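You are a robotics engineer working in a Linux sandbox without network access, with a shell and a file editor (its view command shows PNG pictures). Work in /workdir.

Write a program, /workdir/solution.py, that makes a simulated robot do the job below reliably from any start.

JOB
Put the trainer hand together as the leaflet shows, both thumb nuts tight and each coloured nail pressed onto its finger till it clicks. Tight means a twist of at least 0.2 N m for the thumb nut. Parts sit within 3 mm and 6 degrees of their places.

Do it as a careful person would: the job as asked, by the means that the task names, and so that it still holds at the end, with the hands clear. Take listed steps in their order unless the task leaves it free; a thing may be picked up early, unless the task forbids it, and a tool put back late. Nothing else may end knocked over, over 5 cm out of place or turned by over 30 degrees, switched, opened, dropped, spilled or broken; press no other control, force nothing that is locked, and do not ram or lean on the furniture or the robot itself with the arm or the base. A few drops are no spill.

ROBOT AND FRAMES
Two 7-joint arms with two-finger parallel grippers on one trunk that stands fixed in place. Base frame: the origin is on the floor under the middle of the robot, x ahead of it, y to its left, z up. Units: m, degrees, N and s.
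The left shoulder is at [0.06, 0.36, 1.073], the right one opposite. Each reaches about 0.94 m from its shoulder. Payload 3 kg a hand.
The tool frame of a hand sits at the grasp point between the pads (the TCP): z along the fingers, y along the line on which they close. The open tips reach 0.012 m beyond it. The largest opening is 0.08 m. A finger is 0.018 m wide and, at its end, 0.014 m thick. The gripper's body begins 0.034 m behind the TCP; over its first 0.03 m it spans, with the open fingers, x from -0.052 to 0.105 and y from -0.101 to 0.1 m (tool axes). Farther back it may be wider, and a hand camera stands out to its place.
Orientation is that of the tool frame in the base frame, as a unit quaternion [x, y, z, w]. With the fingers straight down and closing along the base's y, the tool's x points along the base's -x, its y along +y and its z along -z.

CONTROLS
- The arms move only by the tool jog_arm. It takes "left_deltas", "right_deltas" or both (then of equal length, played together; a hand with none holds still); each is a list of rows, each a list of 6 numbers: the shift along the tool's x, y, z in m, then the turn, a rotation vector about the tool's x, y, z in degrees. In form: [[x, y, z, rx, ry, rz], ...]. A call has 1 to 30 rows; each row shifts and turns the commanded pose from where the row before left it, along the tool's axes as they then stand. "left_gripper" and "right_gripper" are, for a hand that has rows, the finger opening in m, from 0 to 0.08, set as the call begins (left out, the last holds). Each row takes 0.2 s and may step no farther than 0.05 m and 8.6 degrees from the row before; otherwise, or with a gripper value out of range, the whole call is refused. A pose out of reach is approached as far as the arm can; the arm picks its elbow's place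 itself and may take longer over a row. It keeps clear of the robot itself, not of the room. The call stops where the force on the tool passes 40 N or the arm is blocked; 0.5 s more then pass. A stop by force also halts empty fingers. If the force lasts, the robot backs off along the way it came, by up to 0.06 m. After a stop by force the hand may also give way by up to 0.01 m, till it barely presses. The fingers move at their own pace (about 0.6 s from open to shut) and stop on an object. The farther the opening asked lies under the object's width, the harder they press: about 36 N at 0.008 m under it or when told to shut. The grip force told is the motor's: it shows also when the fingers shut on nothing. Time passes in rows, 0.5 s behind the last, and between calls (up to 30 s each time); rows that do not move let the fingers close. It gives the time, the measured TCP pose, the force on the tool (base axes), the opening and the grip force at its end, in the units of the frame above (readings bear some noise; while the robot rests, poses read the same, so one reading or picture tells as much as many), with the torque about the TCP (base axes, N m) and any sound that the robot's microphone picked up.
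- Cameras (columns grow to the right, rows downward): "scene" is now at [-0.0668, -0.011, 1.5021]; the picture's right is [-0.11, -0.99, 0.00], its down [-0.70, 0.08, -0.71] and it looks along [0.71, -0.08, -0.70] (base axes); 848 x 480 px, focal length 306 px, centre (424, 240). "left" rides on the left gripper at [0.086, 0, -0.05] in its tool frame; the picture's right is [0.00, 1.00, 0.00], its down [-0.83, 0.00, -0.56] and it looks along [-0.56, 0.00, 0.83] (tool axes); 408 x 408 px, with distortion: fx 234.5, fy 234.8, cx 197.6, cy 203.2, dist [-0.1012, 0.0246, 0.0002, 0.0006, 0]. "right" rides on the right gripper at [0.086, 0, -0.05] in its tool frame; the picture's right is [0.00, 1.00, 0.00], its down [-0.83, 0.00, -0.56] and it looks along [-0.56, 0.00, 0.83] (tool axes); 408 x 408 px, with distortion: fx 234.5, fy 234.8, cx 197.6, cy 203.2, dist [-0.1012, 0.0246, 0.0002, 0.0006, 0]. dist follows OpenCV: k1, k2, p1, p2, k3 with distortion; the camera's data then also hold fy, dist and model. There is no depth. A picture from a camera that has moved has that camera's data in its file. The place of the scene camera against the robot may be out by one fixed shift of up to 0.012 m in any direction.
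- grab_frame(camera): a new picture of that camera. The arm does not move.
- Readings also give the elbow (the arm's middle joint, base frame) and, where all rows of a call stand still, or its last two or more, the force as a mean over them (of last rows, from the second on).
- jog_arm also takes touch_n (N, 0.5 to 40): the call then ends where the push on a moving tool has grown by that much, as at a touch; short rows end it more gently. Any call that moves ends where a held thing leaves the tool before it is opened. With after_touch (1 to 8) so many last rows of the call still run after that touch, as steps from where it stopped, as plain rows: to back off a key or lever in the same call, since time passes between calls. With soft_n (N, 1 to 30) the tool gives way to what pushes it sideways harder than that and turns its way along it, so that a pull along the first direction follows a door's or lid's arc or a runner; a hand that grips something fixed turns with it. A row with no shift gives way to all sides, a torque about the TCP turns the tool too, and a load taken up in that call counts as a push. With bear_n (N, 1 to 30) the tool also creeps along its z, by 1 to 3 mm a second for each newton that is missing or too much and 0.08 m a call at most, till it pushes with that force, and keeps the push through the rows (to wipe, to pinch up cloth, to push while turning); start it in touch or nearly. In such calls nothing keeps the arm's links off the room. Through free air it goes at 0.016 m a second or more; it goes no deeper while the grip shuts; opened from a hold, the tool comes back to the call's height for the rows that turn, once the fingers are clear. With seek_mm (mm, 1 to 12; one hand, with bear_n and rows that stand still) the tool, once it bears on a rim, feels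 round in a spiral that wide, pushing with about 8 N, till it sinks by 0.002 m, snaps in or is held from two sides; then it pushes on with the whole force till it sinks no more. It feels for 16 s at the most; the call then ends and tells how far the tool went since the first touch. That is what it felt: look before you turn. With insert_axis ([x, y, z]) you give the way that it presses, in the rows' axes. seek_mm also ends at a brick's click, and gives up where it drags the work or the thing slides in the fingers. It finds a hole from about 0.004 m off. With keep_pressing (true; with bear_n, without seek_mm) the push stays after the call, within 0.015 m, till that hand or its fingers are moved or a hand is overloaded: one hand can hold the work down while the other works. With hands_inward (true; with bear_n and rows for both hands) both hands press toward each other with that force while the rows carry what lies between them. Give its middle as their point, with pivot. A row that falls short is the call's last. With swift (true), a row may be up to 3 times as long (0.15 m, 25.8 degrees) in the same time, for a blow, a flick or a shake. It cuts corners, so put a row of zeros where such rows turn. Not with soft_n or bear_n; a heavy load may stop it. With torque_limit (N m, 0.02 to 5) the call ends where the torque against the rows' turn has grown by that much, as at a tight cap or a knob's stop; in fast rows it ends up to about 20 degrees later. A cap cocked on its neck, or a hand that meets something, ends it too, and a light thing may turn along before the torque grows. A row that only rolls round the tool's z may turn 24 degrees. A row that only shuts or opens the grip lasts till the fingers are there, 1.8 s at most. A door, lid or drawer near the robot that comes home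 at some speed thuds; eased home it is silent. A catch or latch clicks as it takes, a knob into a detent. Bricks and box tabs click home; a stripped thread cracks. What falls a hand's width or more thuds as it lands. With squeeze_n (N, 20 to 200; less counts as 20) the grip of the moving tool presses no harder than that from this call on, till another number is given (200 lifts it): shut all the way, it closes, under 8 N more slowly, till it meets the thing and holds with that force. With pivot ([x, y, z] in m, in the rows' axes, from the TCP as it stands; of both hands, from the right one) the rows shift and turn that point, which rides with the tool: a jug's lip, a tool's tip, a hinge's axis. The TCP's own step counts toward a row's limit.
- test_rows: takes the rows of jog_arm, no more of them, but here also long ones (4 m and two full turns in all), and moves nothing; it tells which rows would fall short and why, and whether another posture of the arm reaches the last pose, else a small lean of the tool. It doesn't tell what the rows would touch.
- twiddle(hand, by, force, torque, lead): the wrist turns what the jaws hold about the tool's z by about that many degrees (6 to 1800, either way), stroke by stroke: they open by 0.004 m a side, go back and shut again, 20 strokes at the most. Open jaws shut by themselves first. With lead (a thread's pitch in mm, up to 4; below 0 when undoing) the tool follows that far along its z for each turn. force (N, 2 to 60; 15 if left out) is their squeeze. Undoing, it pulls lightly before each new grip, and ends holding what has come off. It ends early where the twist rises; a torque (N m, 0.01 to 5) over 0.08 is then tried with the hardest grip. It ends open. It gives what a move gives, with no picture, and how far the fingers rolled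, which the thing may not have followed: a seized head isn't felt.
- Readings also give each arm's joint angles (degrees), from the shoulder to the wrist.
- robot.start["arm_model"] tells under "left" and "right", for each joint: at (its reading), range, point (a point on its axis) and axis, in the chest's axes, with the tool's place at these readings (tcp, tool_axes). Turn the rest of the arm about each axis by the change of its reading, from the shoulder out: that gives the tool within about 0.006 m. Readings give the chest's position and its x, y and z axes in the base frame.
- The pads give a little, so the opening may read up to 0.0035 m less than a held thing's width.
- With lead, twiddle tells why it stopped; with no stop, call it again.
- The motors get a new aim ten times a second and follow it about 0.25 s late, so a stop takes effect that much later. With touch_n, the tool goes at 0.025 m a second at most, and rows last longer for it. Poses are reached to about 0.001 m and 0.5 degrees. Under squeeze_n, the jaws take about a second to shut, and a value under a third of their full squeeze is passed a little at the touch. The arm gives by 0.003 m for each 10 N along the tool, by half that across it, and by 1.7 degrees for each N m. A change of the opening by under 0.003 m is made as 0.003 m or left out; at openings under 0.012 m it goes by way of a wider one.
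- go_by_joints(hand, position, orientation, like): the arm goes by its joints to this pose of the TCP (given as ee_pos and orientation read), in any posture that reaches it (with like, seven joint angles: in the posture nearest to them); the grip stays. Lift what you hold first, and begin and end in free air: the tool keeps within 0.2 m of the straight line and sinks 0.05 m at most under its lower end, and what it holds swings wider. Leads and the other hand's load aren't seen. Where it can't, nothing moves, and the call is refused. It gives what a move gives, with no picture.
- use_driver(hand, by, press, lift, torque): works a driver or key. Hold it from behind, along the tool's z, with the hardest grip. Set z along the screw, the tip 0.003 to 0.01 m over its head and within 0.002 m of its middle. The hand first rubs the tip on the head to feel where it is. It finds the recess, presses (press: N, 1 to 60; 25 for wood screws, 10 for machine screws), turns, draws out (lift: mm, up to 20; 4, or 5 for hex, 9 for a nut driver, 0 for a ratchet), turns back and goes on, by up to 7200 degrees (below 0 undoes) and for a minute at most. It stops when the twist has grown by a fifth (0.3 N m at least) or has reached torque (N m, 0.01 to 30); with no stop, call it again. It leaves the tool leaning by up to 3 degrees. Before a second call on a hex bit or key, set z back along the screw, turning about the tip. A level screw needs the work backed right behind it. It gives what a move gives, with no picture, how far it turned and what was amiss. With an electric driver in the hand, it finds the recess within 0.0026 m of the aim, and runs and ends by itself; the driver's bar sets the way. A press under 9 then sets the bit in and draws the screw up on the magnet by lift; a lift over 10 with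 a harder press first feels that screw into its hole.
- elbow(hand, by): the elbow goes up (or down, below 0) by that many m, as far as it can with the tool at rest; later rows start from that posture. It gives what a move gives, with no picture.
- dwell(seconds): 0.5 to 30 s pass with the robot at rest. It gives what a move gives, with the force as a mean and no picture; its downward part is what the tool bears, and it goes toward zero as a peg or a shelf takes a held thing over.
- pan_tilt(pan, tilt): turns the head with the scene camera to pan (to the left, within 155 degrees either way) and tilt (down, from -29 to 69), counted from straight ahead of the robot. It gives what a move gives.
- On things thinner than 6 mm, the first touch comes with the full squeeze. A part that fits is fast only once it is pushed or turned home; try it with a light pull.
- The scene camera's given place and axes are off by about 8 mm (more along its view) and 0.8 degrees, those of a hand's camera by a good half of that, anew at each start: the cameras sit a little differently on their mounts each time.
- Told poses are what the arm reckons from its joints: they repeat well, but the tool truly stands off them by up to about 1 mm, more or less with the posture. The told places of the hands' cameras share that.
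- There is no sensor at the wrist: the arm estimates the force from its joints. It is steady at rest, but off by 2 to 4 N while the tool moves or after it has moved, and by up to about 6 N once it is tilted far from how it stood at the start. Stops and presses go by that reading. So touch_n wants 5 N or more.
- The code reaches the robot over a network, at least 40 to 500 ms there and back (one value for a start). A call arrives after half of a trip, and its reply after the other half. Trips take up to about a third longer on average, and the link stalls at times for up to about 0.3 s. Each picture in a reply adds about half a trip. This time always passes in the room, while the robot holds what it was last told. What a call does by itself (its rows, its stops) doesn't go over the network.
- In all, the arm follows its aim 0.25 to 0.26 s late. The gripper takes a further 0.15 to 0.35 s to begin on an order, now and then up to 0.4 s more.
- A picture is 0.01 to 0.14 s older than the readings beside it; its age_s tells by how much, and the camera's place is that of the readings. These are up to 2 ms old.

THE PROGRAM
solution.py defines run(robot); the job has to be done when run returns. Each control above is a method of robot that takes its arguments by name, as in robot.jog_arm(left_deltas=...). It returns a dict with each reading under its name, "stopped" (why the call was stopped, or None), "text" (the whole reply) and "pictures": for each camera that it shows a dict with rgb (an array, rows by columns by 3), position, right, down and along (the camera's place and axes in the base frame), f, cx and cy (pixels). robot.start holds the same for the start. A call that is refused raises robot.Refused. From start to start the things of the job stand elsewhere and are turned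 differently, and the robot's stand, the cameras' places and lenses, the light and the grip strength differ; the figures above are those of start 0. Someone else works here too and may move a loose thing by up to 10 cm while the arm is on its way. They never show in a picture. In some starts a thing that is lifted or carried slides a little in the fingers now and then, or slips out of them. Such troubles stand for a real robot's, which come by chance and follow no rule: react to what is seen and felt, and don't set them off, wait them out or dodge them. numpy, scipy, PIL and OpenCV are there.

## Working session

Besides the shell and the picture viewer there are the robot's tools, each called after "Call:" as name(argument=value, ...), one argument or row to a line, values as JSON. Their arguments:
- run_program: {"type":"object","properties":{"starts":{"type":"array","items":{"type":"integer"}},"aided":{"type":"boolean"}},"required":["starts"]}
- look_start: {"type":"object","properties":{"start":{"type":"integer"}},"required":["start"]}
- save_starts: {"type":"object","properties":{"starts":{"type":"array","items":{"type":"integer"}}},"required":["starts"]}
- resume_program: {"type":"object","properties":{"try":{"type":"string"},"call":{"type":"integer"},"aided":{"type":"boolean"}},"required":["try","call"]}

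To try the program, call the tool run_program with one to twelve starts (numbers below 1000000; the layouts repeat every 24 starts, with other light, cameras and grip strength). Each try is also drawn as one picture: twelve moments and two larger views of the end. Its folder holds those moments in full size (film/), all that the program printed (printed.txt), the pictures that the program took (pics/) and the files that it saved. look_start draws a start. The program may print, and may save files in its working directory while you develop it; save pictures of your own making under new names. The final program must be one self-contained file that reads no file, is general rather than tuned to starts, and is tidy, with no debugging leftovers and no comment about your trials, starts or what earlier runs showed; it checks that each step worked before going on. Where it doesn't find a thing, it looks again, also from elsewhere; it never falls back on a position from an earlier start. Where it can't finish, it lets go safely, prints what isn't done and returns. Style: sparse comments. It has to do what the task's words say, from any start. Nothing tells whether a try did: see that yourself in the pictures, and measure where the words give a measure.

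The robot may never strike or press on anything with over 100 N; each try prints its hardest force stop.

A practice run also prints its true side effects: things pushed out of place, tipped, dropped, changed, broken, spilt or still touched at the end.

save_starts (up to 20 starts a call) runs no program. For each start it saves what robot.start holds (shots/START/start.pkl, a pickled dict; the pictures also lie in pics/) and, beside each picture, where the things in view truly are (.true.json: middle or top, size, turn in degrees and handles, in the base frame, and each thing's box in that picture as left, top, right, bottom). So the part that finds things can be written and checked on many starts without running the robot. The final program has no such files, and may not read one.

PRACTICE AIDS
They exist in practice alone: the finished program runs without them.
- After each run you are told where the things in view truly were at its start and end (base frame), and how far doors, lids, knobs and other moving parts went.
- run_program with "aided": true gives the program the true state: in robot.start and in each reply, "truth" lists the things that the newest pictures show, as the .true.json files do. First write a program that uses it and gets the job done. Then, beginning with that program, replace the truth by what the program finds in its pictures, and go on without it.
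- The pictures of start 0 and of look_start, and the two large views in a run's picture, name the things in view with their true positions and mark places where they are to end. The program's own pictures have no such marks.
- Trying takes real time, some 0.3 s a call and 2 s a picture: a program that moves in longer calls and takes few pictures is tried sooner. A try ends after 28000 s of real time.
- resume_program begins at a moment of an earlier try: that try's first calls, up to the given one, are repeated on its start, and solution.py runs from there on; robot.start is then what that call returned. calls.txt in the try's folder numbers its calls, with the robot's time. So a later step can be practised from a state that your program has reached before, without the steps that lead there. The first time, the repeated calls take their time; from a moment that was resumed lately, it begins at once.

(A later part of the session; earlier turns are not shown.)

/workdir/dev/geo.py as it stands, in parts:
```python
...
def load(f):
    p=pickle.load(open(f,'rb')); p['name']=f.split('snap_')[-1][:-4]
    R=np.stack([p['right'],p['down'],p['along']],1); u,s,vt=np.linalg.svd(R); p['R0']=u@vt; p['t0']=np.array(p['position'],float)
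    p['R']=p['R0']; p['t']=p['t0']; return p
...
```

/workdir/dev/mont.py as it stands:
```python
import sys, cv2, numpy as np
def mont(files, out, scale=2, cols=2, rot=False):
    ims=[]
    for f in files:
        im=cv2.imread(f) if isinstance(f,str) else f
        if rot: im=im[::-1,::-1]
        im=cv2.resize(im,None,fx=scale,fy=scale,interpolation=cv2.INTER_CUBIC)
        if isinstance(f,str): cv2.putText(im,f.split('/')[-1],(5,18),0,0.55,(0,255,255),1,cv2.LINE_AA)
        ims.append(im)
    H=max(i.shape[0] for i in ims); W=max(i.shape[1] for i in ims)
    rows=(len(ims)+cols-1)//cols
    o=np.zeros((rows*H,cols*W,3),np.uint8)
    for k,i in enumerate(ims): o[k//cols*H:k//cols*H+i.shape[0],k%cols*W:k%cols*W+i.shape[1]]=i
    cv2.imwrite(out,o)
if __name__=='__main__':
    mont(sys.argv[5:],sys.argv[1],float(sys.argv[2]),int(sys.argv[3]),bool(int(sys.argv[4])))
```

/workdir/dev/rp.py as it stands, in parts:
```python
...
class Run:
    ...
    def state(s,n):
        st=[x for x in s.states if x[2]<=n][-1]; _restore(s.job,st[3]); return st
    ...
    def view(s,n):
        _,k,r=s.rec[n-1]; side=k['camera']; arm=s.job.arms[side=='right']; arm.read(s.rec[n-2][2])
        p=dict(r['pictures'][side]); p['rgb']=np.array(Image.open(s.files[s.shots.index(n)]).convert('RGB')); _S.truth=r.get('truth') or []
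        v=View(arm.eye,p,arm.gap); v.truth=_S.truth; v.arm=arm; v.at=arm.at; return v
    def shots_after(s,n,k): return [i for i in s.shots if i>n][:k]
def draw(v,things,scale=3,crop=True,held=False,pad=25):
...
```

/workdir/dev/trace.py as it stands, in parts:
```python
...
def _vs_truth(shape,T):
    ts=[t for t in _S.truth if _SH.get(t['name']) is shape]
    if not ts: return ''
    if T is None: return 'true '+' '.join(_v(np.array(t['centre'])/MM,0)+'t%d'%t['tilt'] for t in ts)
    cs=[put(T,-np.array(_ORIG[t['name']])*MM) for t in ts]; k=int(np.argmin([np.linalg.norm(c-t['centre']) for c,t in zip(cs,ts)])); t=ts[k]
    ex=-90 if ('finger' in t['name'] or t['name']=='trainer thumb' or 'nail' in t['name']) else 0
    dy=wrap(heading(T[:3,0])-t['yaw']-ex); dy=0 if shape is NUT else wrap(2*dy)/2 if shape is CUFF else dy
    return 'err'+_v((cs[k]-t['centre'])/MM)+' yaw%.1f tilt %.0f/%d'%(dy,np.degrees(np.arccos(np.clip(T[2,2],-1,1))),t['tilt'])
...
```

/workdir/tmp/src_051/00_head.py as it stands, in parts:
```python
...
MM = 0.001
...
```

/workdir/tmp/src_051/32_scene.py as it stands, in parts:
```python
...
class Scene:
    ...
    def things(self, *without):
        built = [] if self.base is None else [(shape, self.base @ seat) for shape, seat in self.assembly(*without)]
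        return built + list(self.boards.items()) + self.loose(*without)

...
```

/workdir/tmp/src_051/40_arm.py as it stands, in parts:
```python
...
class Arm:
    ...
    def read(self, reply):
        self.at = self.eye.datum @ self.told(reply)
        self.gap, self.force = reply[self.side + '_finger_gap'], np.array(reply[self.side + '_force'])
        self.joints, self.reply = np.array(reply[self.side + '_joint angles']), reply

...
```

View /workdir/runs/051_start119/film/05_155s.png

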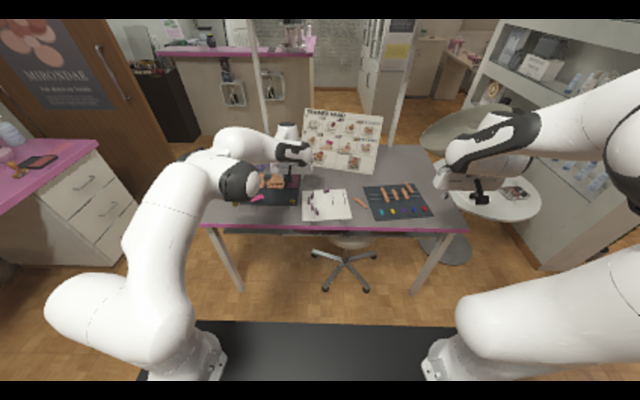

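```bash
cd /workdir; python3 - <<'E'
import pickle,numpy as np
d=pickle.load(open('runs/051_start119/rec.pkl','rb'))
for i in (36,40,51,69,70,71,79,80,81,89,90,99,107,108):
    n,k,r=d['rec'][i-1]
    h='left' if 'left_deltas' in k or k.get('camera')=='left' else 'right'
    print(i,n,{a:(np.round(b,4).tolist() if 'deltas' in a else b) for a,b in k.items()})
    print('   ',r.get('stopped'),r.get(h+'_ee_pos'),r.get(h+'_force'),r.get(h+'_ft_torque'),r.get(h+'_joint angles'),r.get(h+'_elbow'),r.get('time_s'))
E
cat src/40_arm.py
```

```text
36 jog_arm {'right_deltas': [[0.0, -0.0, 0.0018, 0.0, 0.0013, -0.0039], [0.0, -0.0, 0.0018, 0.0, 0.0013, -0.0039], [0.0, -0.0, 0.0019, 0.0, 0.0013, -0.0039], [0.0, -0.0, 0.0018, 0.0, 0.0013, -0.0039], [0.0, -0.0, 0.0018, 0.0, 0.0013, -0.0039], [0.0001, -0.0001, 0.0018, 0.0, 0.0013, -0.0039], [-0.0, 0.0, 0.0019, -0.0, 0.0013, -0.0039], [-0.0, 0.0, 0.0018, -0.0, 0.0013, -0.0039], [-0.0, 0.0, 0.0018, -0.0, 0.0013, -0.0039], [-0.0, 0.0, 0.0018, -0.0, 0.0013, -0.0039], [-0.0, 0.0, 0.0019, -0.0, 0.0013, -0.0039]], 'touch_n': 6}
    stopped in row 10 (right hand): the force on the tool changed by as much as was asked; the commanded pose now lies on the row's line, as far along as the tool got [0.6308, -0.1742, 0.7525] [-0.7, 1.6, -0.5] [-0.12, -0.11, -0.06] [18.6, 39.5, -0.5, 113.6, 0.7, 26.9, 17.7] [0.3111, -0.2761, 1.264] 90.6
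40 jog_arm {'left_deltas': [[-0.0, 0.0, 0.002, -0.0014, -0.0014, 0.0014], [-0.0, 0.0, 0.002, -0.0014, -0.0014, 0.0014], [-0.0, 0.0, 0.002, -0.0014, -0.0014, 0.0014], [-0.0, 0.0001, 0.002, -0.0014, -0.0014, 0.0014], [-0.0, -0.0, 0.002, -0.0014, -0.0014, 0.0014], [-0.0001, -0.0, 0.002, -0.0014, -0.0014, 0.0014], [0.0, 0.0, 0.002, -0.0014, -0.0014, 0.0014], [0.0, 0.0, 0.002, -0.0014, -0.0014, 0.0014], [0.0, 0.0, 0.002, -0.0014, -0.0014, 0.0014], [0.0, 0.0, 0.002, -0.0014, -0.0014, 0.0014]], 'touch_n': 6}
    stopped in row 9 (left hand): the force on the tool changed by as much as was asked; the commanded pose now lies on the row's line, as far along as the tool got [0.6291, 0.1989, 0.7524] [-1.7, 0.2, 0.9] [-0.16, 0.1, -0.08] [13.9, 38.6, 1.7, 115.5, -2.2, 26.0, 17.4] [0.3131, 0.2951, 1.2691] 100.3
51 jog_arm {'right_deltas': [[0.0063, 0.0041, -0.0017, 0.0, 0.0, -0.0], [0.0064, 0.0041, -0.0017, -0.0, -0.0, -0.0], [0.0063, 0.0041, -0.0017, -0.0, 0.0, -0.0], [0.0063, 0.0041, -0.0017, -0.0, 0.0, -0.0], [0.0064, 0.0041, -0.0017, -0.0, -0.0, -0.0], [0.0063, 0.0041, -0.0017, -0.0, -0.0, -0.0], [0.0063, 0.0041, -0.0017, 0.0, -0.0, -0.0], [0.0063, 0.0041, -0.0017, -0.0, -0.0, -0.0], [0.0064, 0.0041, -0.0017, -0.0, -0.0, -0.0], [0.0063, 0.0041, -0.0017, -0.0, -0.0, -0.0], [0.0063, 0.0041, -0.0017, -0.0, 0.0, -0.0], [0.0064, 0.0041, -0.0017, 0.0, 0.0, -0.0], [0.0063, 0.0041, -0.0017, -0.0, 0.0, -0.0]], 'touch_n': 25}
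    stopped in row 13 (right hand): the force on the tool changed by as much as was asked; the commanded pose now lies on the row's line, as far along as the tool got [0.6035, 0.0349, 0.769] [-6.9, 1.9, -0.2] [-0.33, -0.36, -0.38] [36.4, 43.8, -0.8, 107.6, -7.5, 14.1, 16.4] [0.284, -0.1961, 1.2439] 122.7
69 grab_frame {'camera': 'left'}
    None None None None None None None
70 jog_arm {'left_deltas': [[0.0014, -0.0, 0.0048, -0.0106, -0.0052, 0.0054], [0.0014, -0.0, 0.0048, -0.0106, -0.0052, 0.0054], [0.0015, -0.0, 0.0047, -0.0106, -0.0052, 0.0054], [0.0014, -0.0, 0.0048, -0.0106, -0.0052, 0.0054]], 'touch_n': 8}
    stopped in row 4 (left hand): the force on the tool changed by as much as was asked; the commanded pose now lies on the row's line, as far along as the tool got [0.7891, 0.167, 0.7876] [-2.3, 0.2, 0.0] [0.11, -0.05, -0.08] [17.9, 52.6, -3.3, 86.0, -3.3, 26.8, 18.9] [0.348, 0.272, 1.1989] 146.6
71 jog_arm {'left_deltas': [[-0.0002, -0.0, -0.0009, 0.0, -0.0, 0.0]]}
    None [0.789, 0.1673, 0.7877] [-2.2, 0.4, -0.9] [0.07, -0.06, -0.08] [17.7, 52.6, -3.2, 86.1, -3.2, 26.8, 18.8] [0.3478, 0.273, 1.1991] 147.5
79 grab_frame {'camera': 'left'}
    None None None None None None None
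80 jog_arm {'left_deltas': [[0.0001, 0.0001, 0.004, 0.0067, 0.0077, 0.0186], [0.0, 0.0001, 0.004, 0.0067, 0.0077, 0.0186], [0.0001, 0.0001, 0.004, 0.0067, 0.0077, 0.0186], [0.0001, 0.0, 0.004, 0.0067, 0.0077, 0.0186], [0.0, 0.0001, 0.004, 0.0067, 0.0077, 0.0186]], 'touch_n': 8}
    stopped in row 4 (left hand): the force on the tool changed by as much as was asked; the commanded pose now lies on the row's line, as far along as the tool got [0.8115, 0.1666, 0.7886] [0.3, 2.3, 0.0] [-0.33, 0.09, 0.0] [14.3, 64.3, 0.2, 58.7, -0.4, 56.8, 14.6] [0.37, 0.2801, 1.136] 157.5
81 jog_arm {'left_deltas': [[-0.0, 0.0, -0.0009, 0.0, 0.0, 0.0]]}
    None [0.8115, 0.1667, 0.7897] [0.7, 2.6, -0.6] [-0.33, 0.14, -0.11] [14.3, 64.1, 0.3, 58.9, -0.4, 56.8, 14.5] [0.37, 0.281, 1.1369] 158.4
89 grab_frame {'camera': 'left'}
    None None None None None None None
90 jog_arm {'left_deltas': [[0.0007, 0.0001, 0.0049, -0.015, 0.0027, -0.0064], [0.0008, 0.0001, 0.005, -0.015, 0.0027, -0.0064], [0.0007, 0.0001, 0.0049, -0.015, 0.0027, -0.0064], [0.0007, 0.0001, 0.0049, -0.015, 0.0027, -0.0064]], 'touch_n': 8}
    stopped in row 4 (left hand): the force on the tool changed by as much as was asked; the commanded pose now lies on the row's line, as far along as the tool got [0.8108, 0.1665, 0.7897] [-0.4, 0.1, -0.6] [0.07, 0.01, -0.04] [15.6, 59.0, -1.2, 70.6, -1.5, 43.1, 16.2] [0.3619, 0.2771, 1.165] 168.7
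99 jog_arm {'left_deltas': [[0.0003, 0.0, 0.0019, 0.0035, -0.0015, 0.001], [0.0003, 0.0, 0.0018, 0.0035, -0.0015, 0.001], [0.0002, 0.0, 0.0019, 0.0035, -0.0015, 0.001], [0.0003, 0.0, 0.0019, 0.0035, -0.0015, 0.001], [0.0003, 0.0, 0.0018, 0.0035, -0.0015, 0.001], [0.0003, 0.0, 0.0019, 0.0035, -0.0015, 0.001], [0.0002, 0.0, 0.0018, 0.0035, -0.0015, 0.001], [0.0003, 0.0, 0.0019, 0.0035, -0.0015, 0.001]], 'touch_n': 5}
    stopped in row 8 (left hand): the force on the tool changed by as much as was asked; the commanded pose now lies on the row's line, as far along as the tool got [0.8349, 0.1653, 0.7782] [-1.2, -0.5, -1.5] [-0.01, -0.12, -0.07] [12.5, 66.1, 2.6, 59.3, -3.2, 46.7, 0.4] [0.3742, 0.2862, 1.126] 186.1
107 grab_frame {'camera': 'left'}
    None None None None None None None
108 jog_arm {'left_deltas': [[0.0011, 0.0, 0.0039, 0.0083, 0.004, -0.0216], [0.0011, 0.0001, 0.0039, 0.0083, 0.004, -0.0216], [0.0012, 0.0, 0.0038, 0.0083, 0.004, -0.0216], [0.0011, 0.0001, 0.0039, 0.0083, 0.004, -0.0216], [0.0011, 0.0, 0.0039, 0.0083, 0.004, -0.0216]], 'touch_n': 8}
    stopped in row 5 (left hand): the force on the tool changed by as much as was asked; the commanded pose now lies on the row's line, as far along as the tool got [0.7858, 0.1724, 0.7878] [-1.3, -1.1, -1.9] [0.21, -0.02, -0.01] [18.1, 52.0, -3.9, 87.3, -3.0, 26.4, 18.5] [0.347, 0.2721, 1.203] 196.5

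# ---------------------------------------------------------------- arms

DOWN = pose(rot=np.diag([-1.0, 1, -1]))
STILL = [0.0] * 6
HOME_JOINTS = [0, -10, -10, 144, 0, 45, -10]


class Trouble(Exception):
    """A step went wrong in a way that a new look and a new try may mend."""


class Lost(Exception):
    """A part can't be found or can't be taken."""


def tilt_of(T):
    """The rotation vector that leans a downward tool into T's direction."""
    z = T[..., :3, 2]
    axis = np.cross(-Z, z)
    size = np.linalg.norm(axis, axis=-1, keepdims=True)
    return axis / np.maximum(size, 1e-12) * np.arctan2(size, -z[..., 2:])


class Arm:
    """at is the measured pose of the tool, aim the commanded one."""

    def __init__(self, robot, side):
        self.robot, self.side = robot, side
        self.sign = 1 if side == 'left' else -1
        chest = pose(robot.start['chest position'], np.transpose(robot.start['chest axes']))
        self.shoulder = put(chest, robot.start['arm_model'][side]['point'][0])
        self.home = flat(500, 450 * self.sign, 980) @ DOWN
        self.eye = Eye(inv(self.told(robot.start)) @ camera_pose(robot.start['pictures'][side]))
        self.clicks = 0
        self.read(robot.start)
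        self.aim, self.settled, self.load = self.at, 2, None

    def told(self, reply):
        return pose(reply[self.side + '_ee_pos'], Rotation.from_quat(reply[self.side + '_orientation']).as_matrix())

    def read(self, reply):
        self.at = self.eye.datum @ self.told(reply)
        self.gap, self.force = reply[self.side + '_finger_gap'], np.array(reply[self.side + '_force'])
        self.joints, self.reply = np.array(reply[self.side + '_joint angles']), reply

    def call(self, name, **arguments):
        self.read(getattr(self.robot, name)(**arguments))
        self.clicks += 'snap' in str(self.reply.get('heard'))
        return self.reply['stopped']

    def resync(self):
        self.aim, self.settled = self.at, 0

    def stance(self, T):
        """How far the arm stretches, the tool's yaw, and how far that is from the middle of the wrist's range."""
        z = T[..., :3, 2]
        wrist = T[..., :3, 3] - 0.207 * z - self.shoulder
        along = (wrist * z).sum(-1)
        stretch = np.hypot(along, np.linalg.norm(wrist - along[..., None] * z, axis=-1) - 0.088)
        middle = heading(wrist) - 45 * self.sign
        x = T[..., :3, 0]
        upright = x + (z - Z) * (x[..., 2:] / np.maximum(1 - z[..., 2:], 1e-6))
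        twist = wrap(heading(-upright) - middle)
        return stretch, middle + twist, np.abs(twist)

    def reaches(self, T, spare=0.0):
        stretch, _, twist = self.stance(T)
        return (stretch < 0.706 - spare) & (twist < 150)

    def between(self, A, B, step, degrees=8.0):
        """Poses from A to B that turn the wrist the way round that its range allows."""
        a, b = (np.r_[T[:3, 3], tilt_of(T), self.stance(T)[1]] for T in (A, B))
        angle = np.hypot(b[6] - a[6], np.degrees(np.linalg.norm(b[3:6] - a[3:6])))
        angle *= 1 + 0.4 * max(np.linalg.norm(a[3:6]), np.linalg.norm(b[3:6]))
        count = max(1, int(np.ceil(max(np.linalg.norm(b[:3] - a[:3]) / step, angle / degrees))))
        return [exp(s[:6]) @ turn(Z, s[6]) @ DOWN for s in np.linspace(a, b, count + 1)[1:]]

    def rows(self, goals, step):
        rows, T = [], self.aim
        for goal in goals:
            if rows:
                rows.append(STILL)
            for P in self.between(T, goal, step):
                d = log(inv(T) @ P)
                d[:3] = d[:3].round(4)  # as the robot does
                rows.append([float(v) for v in np.r_[d[:3], np.degrees(d[3:])]])
                T = T @ exp(d)
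        return rows

    def jog(self, rows, opening=None, **options):
        if opening is not None:
            options[self.side + '_gripper'] = float(np.clip(opening, 0, 0.08))
        stopped = self.call('jog_arm', **{self.side + '_deltas': rows}, **options)
        for row in rows:
            self.aim = self.aim @ exp(np.r_[row[:3], np.radians(row[3:])])
        if stopped or 'bear_n' in options:
            self.resync()
        if self.load and (self.gap < self.load.width - 0.005 or 'left the tool' in (stopped or '')):
            self.load = None
            raise Trouble('the part slipped out of the grip')
        return stopped

    def go(self, *goals, step=0.045, opening=None, rest=0, **options):
        """Moves through the goals and rests for some rows; tells why it was stopped, if it was."""
        rows = self.rows(goals, step) + [STILL] * rest
        for first in range(0, len(rows), 30):
            stopped = self.jog(rows[first:first + 30], opening, **options)
            if stopped:
                return stopped
        return None

    def fly(self, *goals, **options):
        """A move that ends in free air, where the measured pose also tells where the commanded one is."""
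        slack = 0.006 if self.settled else 0.015
        stopped = self.go(*goals, **options)
        distance, angle = apart(self.aim, self.at)
        if stopped or distance > slack or angle > 4:
            self.resync()
            raise Trouble(f'the {self.side} arm did not get there: {stopped or "it fell short"}')
        self.settled += 1
        self.aim = self.aim @ exp(log(inv(self.aim) @ self.at) / min(self.settled, 8))

    def poise(self, T):
        """Goes to a pose in free air as closely as the arm can."""
        self.fly(T, step=0.008)
        for tolerance in np.linspace(0.3, 0.8, 10) * MM:
            error = T[:3, 3] - self.at[:3, 3]
            if np.linalg.norm(error[:2]) < tolerance:
                return
            self.go(pose(0.25 * error) @ self.aim)

    def unwind(self):
        """Goes home by the joints, as the shoulder winds up over time until it meets its stop."""
        try:
            self.call('go_by_joints', hand=self.side, position=self.home[:3, 3].tolist(),
                      orientation=Rotation.from_matrix(self.home[:3, :3]).as_quat().tolist(), like=HOME_JOINTS)
        except self.robot.Refused as refusal:
            print(refusal)
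        self.resync()

    def set_jaws(self, opening):
        return self.jog([STILL], opening)

    def look(self):
        return View(self.eye, self.robot.grab_frame(camera=self.side)['pictures'][self.side], self.gap)

    def facing(self, rotation, target, distance, sideways=0, upward=6):
        """The tool pose of this rotation whose camera sees the target from that distance, so many degrees off its axis."""
        lens = self.eye.on_tool @ self.eye.mount
        ray = unit(np.r_[np.tan(np.radians([sideways, -upward])), 1])
        return pose(target - rotation[:3, :3] @ put(lens, distance * ray), rotation[:3, :3])
```

```bash
cd /workdir; cat > dev/t44.py <<'E'
exec(open('/workdir/dev/rp.py').read())
r=Run(sys.argv[1]); n=int(sys.argv[2]); r.state(n); sc=r.job.scene
ims=[]
for s in [i for i in r.shots if i<=n][-2:]+r.shots_after(n,1):
    v=r.view(s); ims.append(draw(v,sc.things(),2,crop=False))
for p in sc.parts:
    if p.T is not None: print(p.name,np.round(p.centre/MM),_vs_truth(p.shape,p.T))
for t in v.truth: print(t['name'],np.round(np.array(t['centre'])/MM),t['yaw'],t['tilt'],t.get('size'))
cv2.imwrite('/workdir/tmp/t44.png',np.hstack(ims))
E
python3 dev/t44.py 051_start119 77
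```

```text
cushion [830. 167. 760.] err(-0.1,-0.5,-0.3) yaw-0.0 tilt 0/0
palm [ 668. -632.  761.] err(-161.6,-887.7,-5.5) yaw97.0 tilt 172/0
thumb [ 748. -384.  761.] err(-1.0,-0.5,-0.6) yaw-0.5 tilt 1/0
little finger [ 741. -334.  761.] err(-0.8,0.2,-0.4) yaw-0.4 tilt 0/0
middle finger [ 736. -284.  761.] err(-0.0,0.1,-1.2) yaw-0.5 tilt 2/0
index finger [ 696. -163.  747.] err(-0.3,0.1,-0.6) yaw0.1 tilt 3/0
ring finger [ 796. -414.  759.] err(-0.5,-0.4,-0.9) yaw-0.3 tilt 6/6
back [828. 356. 760.] err(-0.7,-0.0,0.5) yaw-0.1 tilt 0/0
cuff [692. 321. 758.] err(0.2,-0.6,0.0) yaw-0.3 tilt 1/0
front nut [680. 155. 757.] err(0.2,-0.5,-0.1) yaw0.0 tilt 2/0
rear nut [666. 420. 748.] err(-0.4,-0.8,-0.4) yaw0.0 tilt 4/0
purple nail [ 634. -348.  763.] err(-1.1,0.0,-0.3) yaw-0.7 tilt 1/0
blue nail [ 640. -398.  763.] err(-0.5,0.3,-0.3) yaw-0.6 tilt 4/0
teal nail [ 620. -249.  763.] 
red nail [ 647. -448.  761.] err(-0.8,0.1,-1.5) yaw-0.6 tilt 2/0
yellow nail [ 627. -298.  762.] 
trainer hand base [677.   0. 777.] -174.0 0 [0.2, 0.22, 0.074]
hand cushion [830. 167. 760.] -90.0 0 [0.056, 0.11, 0.01]
trainer palm [829. 256. 766.] -90.0 0 [0.096, 0.113, 0.022]
trainer hand back [829. 357. 760.] -90.0 0 [0.096, 0.113, 0.011]
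wrist cuff [692. 322. 758.] -60.0 0 [0.06, 0.028, 0.021]
trainer thumb [ 749. -383.  762.] -82.0 0 [0.021, 0.075, 0.015]
trainer medium finger [ 696. -163.  748.] -49.0 0 [0.018, 0.089, 0.015]
trainer long finger [ 736. -284.  763.] -82.0 0 [0.018, 0.103, 0.015]
trainer medium finger [ 796. -414.  760.] -80.0 6 [0.018, 0.089, 0.015]
trainer short finger [ 742. -334.  762.] -82.0 0 [0.018, 0.073, 0.015]
thumb nut [666. 421. 747.] 93.0 0 [0.026, 0.026, 0.014]
thumb nut [680. 155. 755.] -156.0 0 [0.026, 0.026, 0.014]
purple trainer nail [ 635. -348.  763.] -82.0 0 [0.016, 0.03, 0.006]
red trainer nail [ 648. -448.  763.] -82.0 0 [0.016, 0.03, 0.006]
blue trainer nail [ 641. -398.  763.] -82.0 0 [0.016, 0.03, 0.006]
left trainer hand board [782. 269. 747.] -90.0 0 [0.27, 0.23, 0.015]
```

View /workdir/tmp/t44.png

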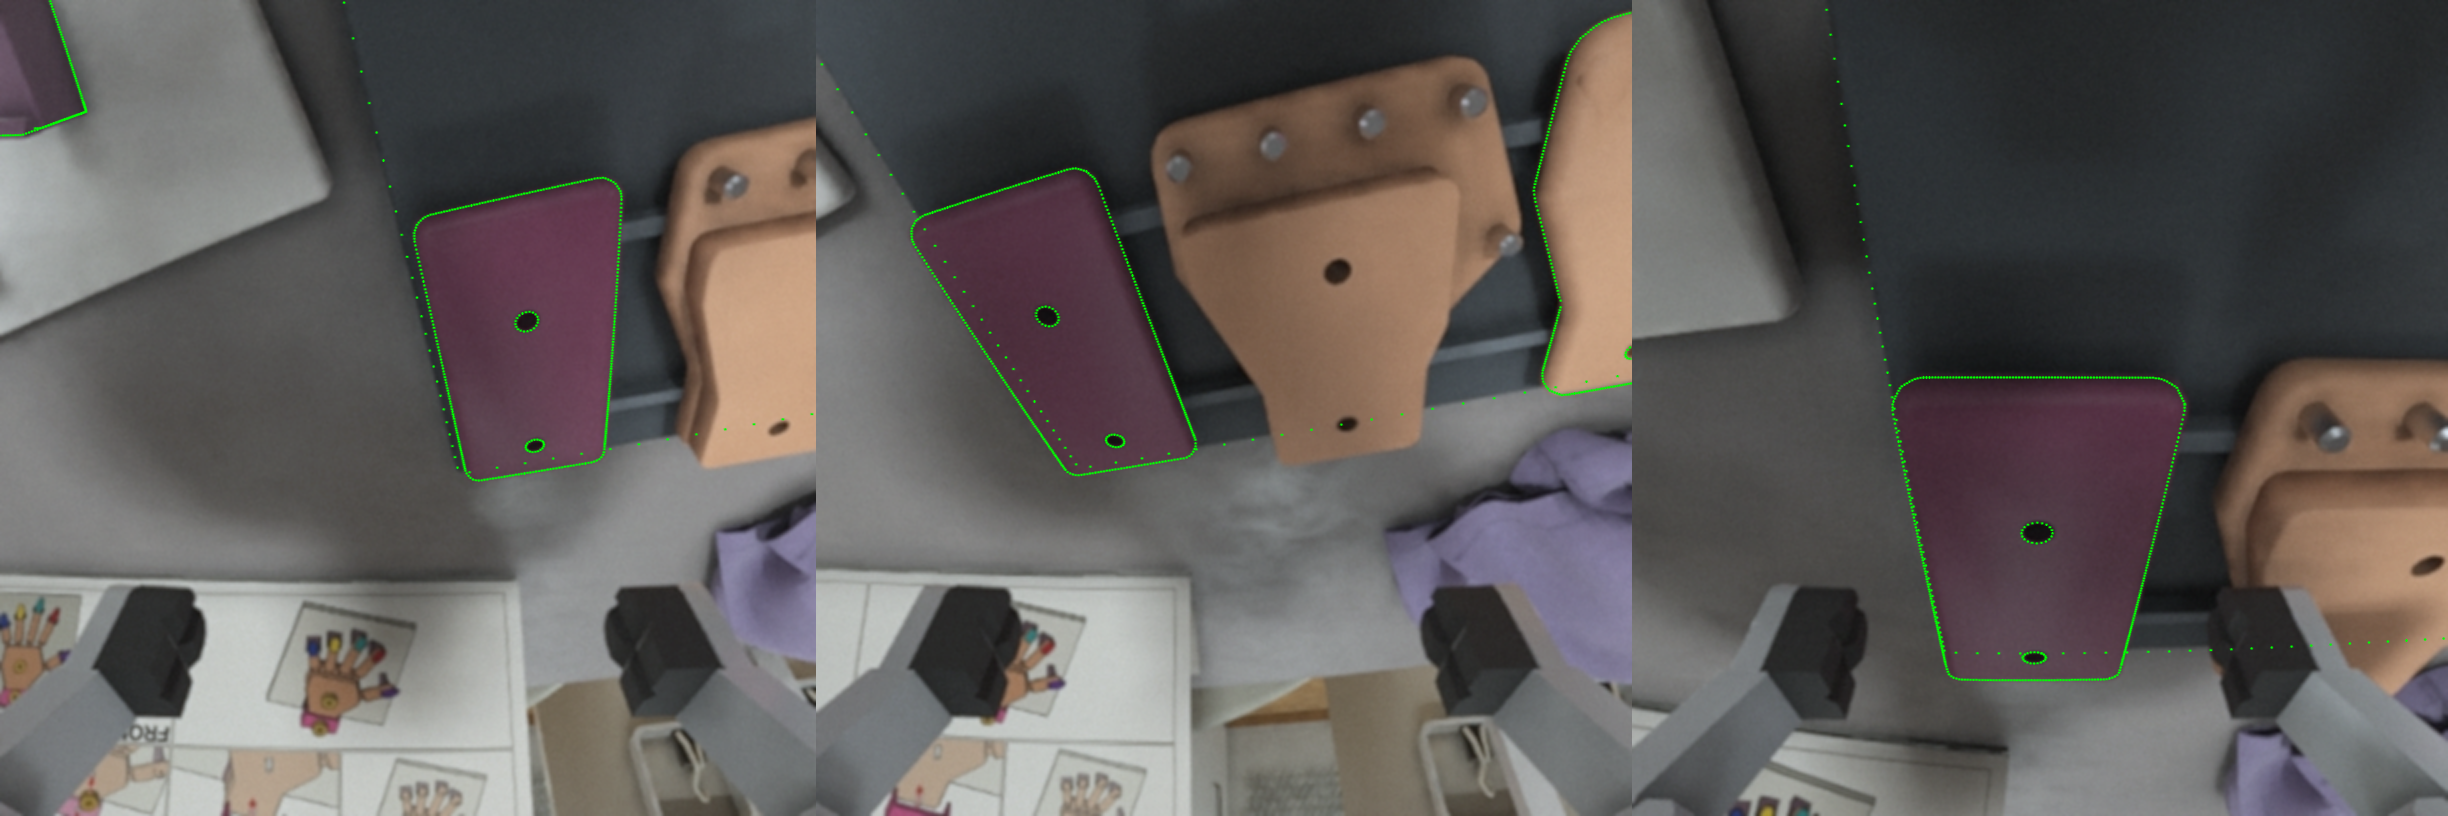

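```bash
cd /workdir; cat src/30_search.py; cat src/20_vision.py
```

```text
# ---------------------------------------------------------------- finding things

CELL = 2 * MM
XS, YS = np.arange(0.46, 0.98, CELL), np.arange(-0.68, 0.68, CELL)
ALONE = np.eye(4)
CLOSE = (5, 3.5, 2.5, 1.8, 1.3)  # mm within which edges are sought, round by round


def white_of(view):
    """The colour cast, taken from the commonest colour on the table top."""
    image, seen = view.plan(view.raw.astype(np.float32), np.arange(0.6, 0.9, 0.004), np.arange(-0.3, 0.3, 0.004), TABLE)
    q = np.log(image[seen] + 5)
    q -= q[:, 1:2]
    mode = np.median(q, 0)
    for radius in (0.15, 0.08, 0.05, 0.04):
        mode = np.median(q[np.linalg.norm(q - mode, axis=1) < radius], 0)
    return np.exp(mode).astype(np.float32)


def front_edge(views):
    """The table's near edge as a line x = a * y + b: where the grey top gives way to the floor."""
    points = []
    for view in views:
        image, seen = view.plan(view.rgb, XS, YS, TABLE)
        q = np.log(cv2.blur(image, (5, 1)) + 5)
        beyond = seen & (np.hypot(q[..., 0] - q[..., 1], q[..., 2] - q[..., 1]) > 0.22)
        top = ndimage.minimum_filter1d(seen & ~beyond, 9, 0, origin=-4)
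        rows, columns = np.nonzero(beyond[:-1] & top[1:] & (XS[:-1, None] < 0.66))
        points.append(np.c_[XS[rows + 1], YS[columns]])
    x, y = np.vstack(points).T
    lines = [(a, b) for a in np.arange(-0.16, 0.161, 0.01) for b in np.arange(0.47, 0.66, 0.002)]
    a, b = max(lines, key=lambda line: (np.abs(line[0] * y + line[1] - x) < 0.003).sum())
    near = np.abs(a * y + b - x) < 0.005
    return np.polyfit(y[near], x[near], 1) if near.sum() > 60 else None


def signs(view, colour, known):
    """1 where the view shows the colour, -1 where it doesn't, 0 where known things of such a colour are."""
    taken = view.cover([(shape.pieces, T) for shape, T in known if look_alike(shape.colour, colour)])
    return (2 * view.shows(colour) - 1) * (1 - cv2.dilate(taken, np.ones((3, 3), np.uint8))) * view.open


def stamp(things, size):
    image = np.zeros((2 * size + 1, 2 * size + 1), np.uint8)
    for shape, T in things:
        for solid in shape.pieces:
            ring = np.round((put(T, solid.corners)[:, 1::-1] / CELL + size) * 8).astype(np.int32)
            cv2.fillConvexPoly(image, cv2.convexHull(ring), 1, shift=3)
    return image


def hunt(members, views, heights, known, count, where, yaws=range(0, 360, 10), margin=4):
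    """The likeliest level poses for a set of shapes, matched on plan views at some heights of its origin."""
    middle = members[0][0].centre * (1, 1, 0)
    size = int(max(np.abs(put(T, s.points) - middle).max() for s, T in members) * 1.42 / CELL) + margin + 1
    scores = np.zeros((len(heights), len(yaws), len(XS), len(YS)), np.float32)
    colours = {shape.colour for shape, _ in members}
    for colour in colours:
        alike = [(shape, T) for shape, T in members if shape.colour == colour]
        level = np.mean([put(T, shape.centre)[2] for shape, T in alike])
        maps, kernels = [signs(view, colour, known) for view in views], []
        for yaw in yaws:
            inside = stamp([(shape, turn(Z, yaw) @ pose(-middle) @ T) for shape, T in alike], size)
            ring = cv2.dilate(inside, np.ones((2 * margin + 1,) * 2, np.uint8)) - cv2.dilate(inside, np.ones((3, 3), np.uint8))
            kernels.append((inside / inside.sum() - 0.6 * ring / ring.sum()).astype(np.float32))
        for k, z in enumerate(heights):
            plans = [view.plan(image, XS, YS, z + level) for view, image in zip(views, maps)]
            shown = sum((1 + image) * seen for image, seen in plans) / np.maximum(2 * sum(seen for _, seen in plans), 2)
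            for j, kernel in enumerate(kernels):
                scores[k, j] += cv2.filter2D(shown.astype(np.float32), -1, kernel) / len(colours)
    scores *= where
    found = []
    for _ in range(count):
        k, j, row, column = np.unravel_index(scores.argmax(), scores.shape)
        if scores[k, j, row, column] < 0.08:
            break
        found.append(pose((XS[row], YS[column], heights[k])) @ turn(Z, yaws[j]) @ pose(-middle))
        similar = np.abs(wrap(2.0 * (np.array(yaws) - yaws[j]))) < 70
        scores[:, similar, max(row - 9, 0):row + 10, max(column - 9, 0):column + 10] = 0
    return found


def level_sigmas(T, mm, degrees, tilt):
    return sigmas(mm, tilt + (degrees - tilt) * np.abs(T[2, :3]))


def judge(shape, T, views, others, reaches):
    """A fit with a merit by which rival shapes and poses can be compared; area is the colour it explains, in mm2."""
    fit = Fit([(shape, ALONE)], T, views, level_sigmas(T, 10, 20, 12), reaches, others)
    fit.area = 0
    for view in views:
        pixel = put(inv(view.camera) @ fit.T, shape.centre)[2] / view.focal[0] / MM
        fit.area += (signs(view, shape.colour, others) * view.cover([(shape.pieces, fit.T)])).sum() * pixel ** 2 / len(views)
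    fit.merit = fit.score + 0.2 * fit.holes + 0.3 * np.log(max(fit.area, 1) / 100) + 0.04 * (fit.T[2, 2] > 0.7)
    return fit


def examine(shape, centre, yaw, views, others, reaches):
    """The best fit of a part near a place, over the ways in which it can lie."""
    poses = [pose(centre) @ turn(Z, yaw + flip) @ turn(X, rest) @ pose(-shape.centre)
             for rest in shape.rests for flip in ((0, 90, 180, 270) if shape is NUT else (0, 180))
             if not (flip and len(shape.spins) > 1 and rest % 180 == 0)]
    return max((judge(shape, T, views, others, reaches) for T in poses), key=lambda fit: fit.merit)


def nearest_views(views, point, count=3):
    views = [view for view in views if view.sees(point[None])[0]]
    return sorted(views, key=lambda view: np.linalg.norm(view.camera[:3, 3] - point))[:count]

# ---------------------------------------------------------------- pictures

# Direction (degrees), tolerance, least and greatest strength of (log R/G, log B/G).
COLOURS = {
    'skin': (-41, 19, 0.15, 0.62), 'brass': (-76, 16, 0.28, 9), 'cradle': (41, 22, 0.12, 0.42),
    'plum': (29, 16, 0.30, 9), 'pink': (31, 16, 0.33, 9), 'board': (135, 50, 0.045, 0.35),
    'purple': (63, 15, 0.42, 9), 'blue': (115, 20, 0.40, 9), 'red': (8, 14, 0.50, 9),
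    'teal': (178, 24, 0.35, 9), 'yellow': (-84, 13, 0.45, 9)}


def likeness(rgb, colour):
    angle, spread, least, most = COLOURS[colour]
    q = np.log(np.maximum(rgb, 0) + 5)
    u, v = q[..., 0] - q[..., 1], q[..., 2] - q[..., 1]
    strength = np.hypot(u, v)
    off = np.abs(wrap(np.degrees(np.arctan2(v, u)) - angle))
    terms = [(spread - off) / (0.6 * spread), (strength - least) / (0.6 * least), (most - strength) / (0.3 * most)]
    return np.clip(0.5 + np.min(terms, 0), 0, 1)


def look_alike(a, b):
    (angle_a, _, least_a, most_a), (angle_b, _, least_b, most_b) = COLOURS[a], COLOURS[b]
    return abs(angle_a - angle_b) < 25 and max(least_a, least_b) < min(most_a, most_b)


def tint(rgb, colour):
    if colour == 'board':
        return -rgb.mean(-1) / 2
    a = np.radians(COLOURS[colour][0])
    return np.cos(a) * (rgb[..., 0] - rgb[..., 1]) + np.sin(a) * (rgb[..., 2] - rgb[..., 1])


def sample(image, uv):
    uv = np.asarray(uv, np.float32)
    flat = uv.reshape(-1, uv.shape[-2], 2)
    out = cv2.remap(image, flat, None, cv2.INTER_LINEAR, borderMode=cv2.BORDER_REPLICATE)
    return out.reshape(uv.shape[:-1] + image.shape[2:])


def jaws(gap):
    """Convex pieces of the two gripper fingers in the tool frame."""
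    g = gap / MM / 2
    parts = [box(-9.5, 9.5, g, g + 15, -5, 12.5),
             np.vstack([box(-10, 10, g + 8, g + 16, -5, -5), box(-11, 11, g + 17, g + 26, -22, -22)]),
             box(-11, 11, g + 11, g + 27, -40, -21)]
    return [p * MM * (1, side, 1) for p in parts for side in (1, -1)]


def camera_pose(picture):
    axes = np.stack([picture[k] for k in ('right', 'down', 'along')], 1)
    return pose(picture['position'], Rotation.from_matrix(axes).as_matrix())


class Eye:
    """What has been learnt about one hand and its camera."""

    def __init__(self, on_tool):
        self.on_tool = on_tool
        self.mount, self.datum = np.eye(4), np.eye(4)
        self.white = np.ones(3, np.float32)


class View:
    def __init__(self, eye, picture, gap):
        self.eye, self.gap, self.raw = eye, gap, picture['rgb']
        self.told = camera_pose(picture)
        self.focal = np.array([picture['f'], picture.get('fy', picture['f'])])
        self.middle = np.array([picture['cx'], picture['cy']])
        self.dist = np.array(picture.get('dist', np.zeros(5)), float)
        self.size = np.array(self.raw.shape[1::-1])
        self.refresh()

    def refresh(self):
        self.rgb = self.raw.astype(np.float32) / self.eye.white
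        self.maps = {}
        hidden = np.zeros(self.raw.shape[:2], np.uint8)
        body = box(-25, 22, -100, 100, -50, -35) * MM
        to_camera = inv(self.eye.on_tool @ self.eye.mount)
        for piece in jaws(self.gap) + [body]:
            cv2.fillPoly(hidden, [self.polygon(put(to_camera, piece))], 1)
        hidden = cv2.dilate(hidden, np.ones((5, 5), np.uint8))
        hidden[:3], hidden[-3:], hidden[:, :3], hidden[:, -3:] = 1, 1, 1, 1
        self.open = 1 - hidden.astype(np.float32)

    @property
    def camera(self):
        return self.eye.datum @ self.told @ self.eye.mount

    def pixels(self, P):
        p = P[..., :2] / np.maximum(P[..., 2:], 1e-3)
        x, y = p[..., 0], p[..., 1]
        k1, k2, p1, p2, k3 = self.dist
        r = np.minimum(x * x + y * y, 3.0)
        bent = np.stack([x * k + 2 * p1 * x * y + p2 * (r + 2 * x * x),
                         y * k + p1 * (r + 2 * y * y) + 2 * p2 * x * y], -1)
        return np.clip(bent * self.focal + self.middle, -5000, 5000)

    def project(self, points):
        return self.pixels(put(inv(self.camera), points))

    def polygon(self, P, scale=1):
        ring = P[hull(P)]
        t = np.linspace(0, 1, 6, endpoint=False)[:, None]
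        dense = ring[:, None] * (1 - t) + np.roll(ring, -1, 0)[:, None] * t
        return np.round(self.pixels(dense.reshape(-1, 3)) * scale).astype(np.int32)

    def on_plane(self, uv, z):
        K = np.array([[self.focal[0], 0, self.middle[0]], [0, self.focal[1], self.middle[1]], [0, 0, 1]])
        n = cv2.undistortPoints(np.asarray(uv, float).reshape(-1, 1, 2), K, self.dist).reshape(-1, 2)
        C = self.camera
        rays = np.c_[n, np.ones(len(n))] @ C[:3, :3].T
        return C[:3, 3] + rays * ((z - C[2, 3]) / np.minimum(rays[:, 2], -1e-3))[:, None]

    def shows(self, colour):
        if colour not in self.maps:
            self.maps[colour] = likeness(cv2.GaussianBlur(self.rgb, (0, 0), 0.8), colour).astype(np.float32)
        return self.maps[colour]

    def plan(self, image, xs, ys, z):
        """The image as it falls on a level plane, and where that is in sight."""
        grid = np.stack(np.meshgrid(xs, ys, [z], indexing='ij'), -1)[:, :, 0]
        return sample(image, self.project(grid)), self.sees(grid)

    def sees(self, points):
        P = put(inv(self.camera), points)
        return (sample(self.open, self.pixels(P)) > 0.9) & (P[..., 2] > 0.02)

    def cover(self, things):
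        mask = np.zeros(self.raw.shape[:2], np.uint8)
        for solids, T in things:
            M = inv(self.camera) @ T
            for solid in solids:
                P = put(M, solid.corners)
                if P[:, 2].min() > 0.02:
                    cv2.fillPoly(mask, [self.polygon(P, 8)], 1, shift=3)
        return mask


def hull(P):
    flat = (P[:, :2] / np.maximum(P[:, 2:], 1e-3)).astype(np.float32)
    return cv2.convexHull(flat, returnPoints=False)[:, 0]


def outline(view, shape, M, spacing=2.5):
    """Points of the shape on its silhouette and hole rims, with the direction along the edge."""
    polygons, found = [], []
    for solid in shape.pieces:
        piece = solid.corners
        P = put(M, piece)
        if P[:, 2].min() < 0.004:
            continue
        order = hull(P)
        ring = piece[order]
        flat = P[order, :2] / P[order, 2:] * view.focal
        edge = np.roll(flat, -1, 0) - flat
        length = np.maximum(np.linalg.norm(edge, axis=1), 1e-9)
        start = np.r_[0, np.cumsum(length)]
        s = np.arange(0.5, start[-1], max(spacing, start[-1] / 400))
        i = np.searchsorted(start, s) - 1
        t = ((s - start[i]) / length[i])[:, None]
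        along = np.roll(ring, -1, 0) - ring
        normal = np.c_[edge[:, 1], -edge[:, 0]] / length[:, None]
        polygons.append((normal, (normal * flat).sum(1)))
        found.append((ring[i] + t * along[i], along[i], flat[i] + t * edge[i] + 1.2 * normal[i]))
    points, tangents, rims = [np.zeros((0, 3))], [np.zeros((0, 3))], [np.zeros(0, bool)]
    for k, (p, along, outside) in enumerate(found):
        free = np.ones(len(p), bool)
        for j, (normal, offset) in enumerate(polygons):
            if j != k:
                free &= (outside @ normal.T - offset).max(1) > 0
        points.append(p[free])
        tangents.append(along[free])
        rims.append(np.zeros(free.sum(), bool))
    lens = inv(M)[:3, 3]
    for centre, radius, facing in shape.holes:
        if facing * unit(lens - centre)[2] > 0.35 and put(M, centre)[2] > 0.02:
            ring = np.c_[circle(1, n=20), np.zeros(20)]
            points.append(centre + radius * ring)
            tangents.append(facing * np.cross(Z, ring))
            rims.append(np.ones(20, bool))
    return np.vstack(points), np.vstack(tangents), np.concatenate(rims)


def masked(P, rim, colour, others):
    """Which points (camera frame) lie behind other things, or before things of the same colour."""
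    hidden = np.zeros(len(P), bool)
    depth = np.linalg.norm(P, axis=1)
    rays = P / depth[:, None]
    for shape, M in others:
        lens = inv(M)[:3, 3]
        for solid in shape.solids:
            centre = put(M, solid.centre)
            near = np.flatnonzero(~hidden & (centre @ centre - (rays @ centre) ** 2 < (solid.radius + 0.002) ** 2))
            if len(near):
                alike = shape.colour == colour and solid in shape.pieces
                enter, leave = solid.pierce(lens, rays[near] @ M[:3, :3], 1.2 * MM * alike)
                behind = enter < depth[near] - (5 if alike else 2) * MM
                hidden[near] = (enter < leave) & (leave > 0) & (behind | (alike & ~rim[near]))
    return hidden


def edges(view, shape, M, reach, others):
    """Looks across the predicted outline for the real edge; M takes the shape into the camera frame."""
    points, tangents, rim = outline(view, shape, M)
    P = put(M, points)
    if not len(P):
        return None
    keep = (sample(view.open, view.pixels(P)) > 0.9) & (P[:, 2] > 0.02)
    keep[keep] = ~masked(P[keep], rim[keep], shape.colour, others)
    if not keep.any():
        return None
    points, tangents, rim, P = (a[keep] for a in (points, tangents, rim, P))
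    uv, per_mm = view.pixels(P), view.focal[0] * MM / P[:, 2]
    tangents = tangents / np.maximum(np.linalg.norm(tangents, axis=1), 1e-12)[:, None]
    along = view.pixels(P + 1e-5 * tangents @ M[:3, :3].T) - uv
    normal = np.c_[along[:, 1], -along[:, 0]] / np.maximum(np.linalg.norm(along, axis=1), 1e-12)[:, None]
    span = np.clip(reach * per_mm, 2, 30)[:, None]
    s = np.arange(-np.ceil(span.max()) - 4, np.ceil(span.max()) + 4.01, 0.5)
    line = uv[:, None] + s[:, None] * normal[:, None]
    rgb = sample(view.rgb, line)
    like = ndimage.uniform_filter1d(sample(view.shows(shape.colour), line), 3, 1)
    inner, outer = np.roll(like, 5, 1), np.roll(like, -5, 1)
    light = ndimage.uniform_filter1d(rgb.mean(2), 9, 1) + 15
    slope = -ndimage.gaussian_filter1d(tint(rgb, shape.colour), 1.6, 1, order=1)
    weight = inner * (1 - outer)
    if rim.any():
        slope[rim] = ndimage.gaussian_filter1d(tint(rgb[rim], shape.colour) + rgb[rim].mean(2) / 2, 1.4, 1, order=1) * -1
        weight[rim] = inner[rim] * (np.abs(s) <= np.maximum(2.5 * per_mm[rim, None], 2))
    peak = (slope >= np.roll(slope, 1, 1)) & (slope > np.roll(slope, -1, 1)) & (np.abs(s) <= span)
    peak &= (weight > 0.3) & (slope > np.where(rim, 0.03, 0.008)[:, None] * light)
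    peak &= sample(view.open, line) > 0.9
    merit = peak * np.sqrt(np.abs(slope)) * weight / (1 + (s / (0.8 * span)) ** 2)
    k = np.clip(merit.argmax(1), 1, len(s) - 2)
    i = np.arange(len(k))
    a, b, c = slope[i, k - 1], slope[i, k], slope[i, k + 1]
    shift = s[k] + 0.25 * np.clip((a - c) / np.minimum(a - 2 * b + c, -1e-9), -1, 1)
    hit = merit[i, k] > 0
    return dict(count=len(hit), points=points[hit], normal=normal[hit], rim=rim[hit], span=span[hit, 0],
                grain=np.maximum(0.8, 0.4 * per_mm[hit]), target=(uv + shift[:, None] * normal)[hit])


def misfit(view, M, seen):
    """Edge distances in pixels, and their derivatives by the shape's pose and by the camera's."""
    p, n = seen['points'], seen['normal']
    P = put(M, p)
    uv = view.pixels(P + 1e-6 * np.eye(4, 3)[:, None])
    g = ((uv[:3] - uv[3]) * n).sum(2).T / 1e-6
    local = g @ M[:3, :3]
    return ((uv[3] - seen['target']) * n).sum(1), np.c_[local, np.cross(p, local)], -np.c_[g, np.cross(P, g)]


class Fit:
    """The pose T of a rigid set of shapes, refined on the edges in some views.

    sigma ties it to the pose given, about the pivot. A held set is fitted in the tool frame; with mounts, the cameras are fitted too.
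    score is the share of the outline in sight that was found, count the number of its points, holes the rims found.
    """

    def __init__(self, members, T, views, sigma, reaches, others=(), pivot=None, held=False, mounts=False):
        self.shape, prior = members[0][0], T
        C = pose(self.shape.centre if pivot is None else pivot)
        eyes = list({id(v.eye): v.eye for v in views}.values()) if mounts else []
        slack = np.zeros((len(views), 6))
        loose = sigmas(0.35, 0.07) * (1 if len(views) > 1 and not held else 0.01)
        ties = 1 / np.concatenate([sigma] + [loose] * len(views) + [sigmas(7, 0.8)] * len(eyes)) ** 2

        def lens(k):
            eye = views[k].eye
            return inv(eye.on_tool @ eye.mount if held else views[k].camera @ exp(slack[k]))

        for reach in reaches:
            seen = []
            for k, view in enumerate(views):
                L = lens(k)
                around = [(s, (inv(view.camera) if held else L) @ P) for s, P in others]
                for i, (shape, offset) in enumerate(members):
                    rest = [(s, L @ T @ P) for j, (s, P) in enumerate(members) if j != i]
                    found = edges(view, shape, L @ T @ offset, reach, around + rest)
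                    if found:
                        found['points'] = put(offset, found['points'])
                        seen.append((k, found))
            for width in (1.2, 0.7, 0.5):
                state = np.concatenate([log(inv(prior @ C) @ T @ C), slack.ravel()] + [log(e.mount) for e in eyes])
                H, g = np.diag(ties), ties * state
                for k, found in seen:
                    r, by_pose, by_camera = misfit(views[k], lens(k) @ T, found)
                    by_pose[:, 3:] -= np.cross(C[:3, 3], by_pose[:, :3])
                    blocks = [0, 1 + k] + ([1 + len(views) + eyes.index(views[k].eye)] if mounts else [])
                    J = np.hstack([by_pose] + [by_camera] * (len(blocks) - 1) + [r[:, None]])
                    w = np.where(found['rim'], 1.2, 0.6) / (found['grain'] * (1 + (r / (width * found['span'])) ** 2)) ** 2
                    bleed = J.T @ (w * ~found['rim'])
                    N = J.T @ (J * w[:, None]) - np.outer(bleed, bleed) / (w @ ~found['rim'] + 1 / 0.3 ** 2)
                    index = (6 * np.array(blocks)[:, None] + np.arange(6)).ravel()
                    H[np.ix_(index, index)] += N[:-1, :-1]
                    g[index] += N[:-1, -1]
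                d = -np.linalg.solve(H, g).reshape(-1, 6)
                T = T @ C @ exp(d[0]) @ inv(C)
                slack += d[1:1 + len(views)]
                for eye, change in zip(eyes, d[1 + len(views):]):
                    eye.mount = eye.mount @ exp(change)
        self.T, self.count = T, sum(found['count'] for _, found in seen)
        close = [np.exp(-0.5 * (misfit(views[k], lens(k) @ T, found)[0] / found['grain']) ** 2) for k, found in seen]
        self.score = sum(c.sum() for c in close) / max(self.count, 30)
        self.holes = sum(c[found['rim']].sum() for c, (_, found) in zip(close, seen)) / 20 / len(views)
```

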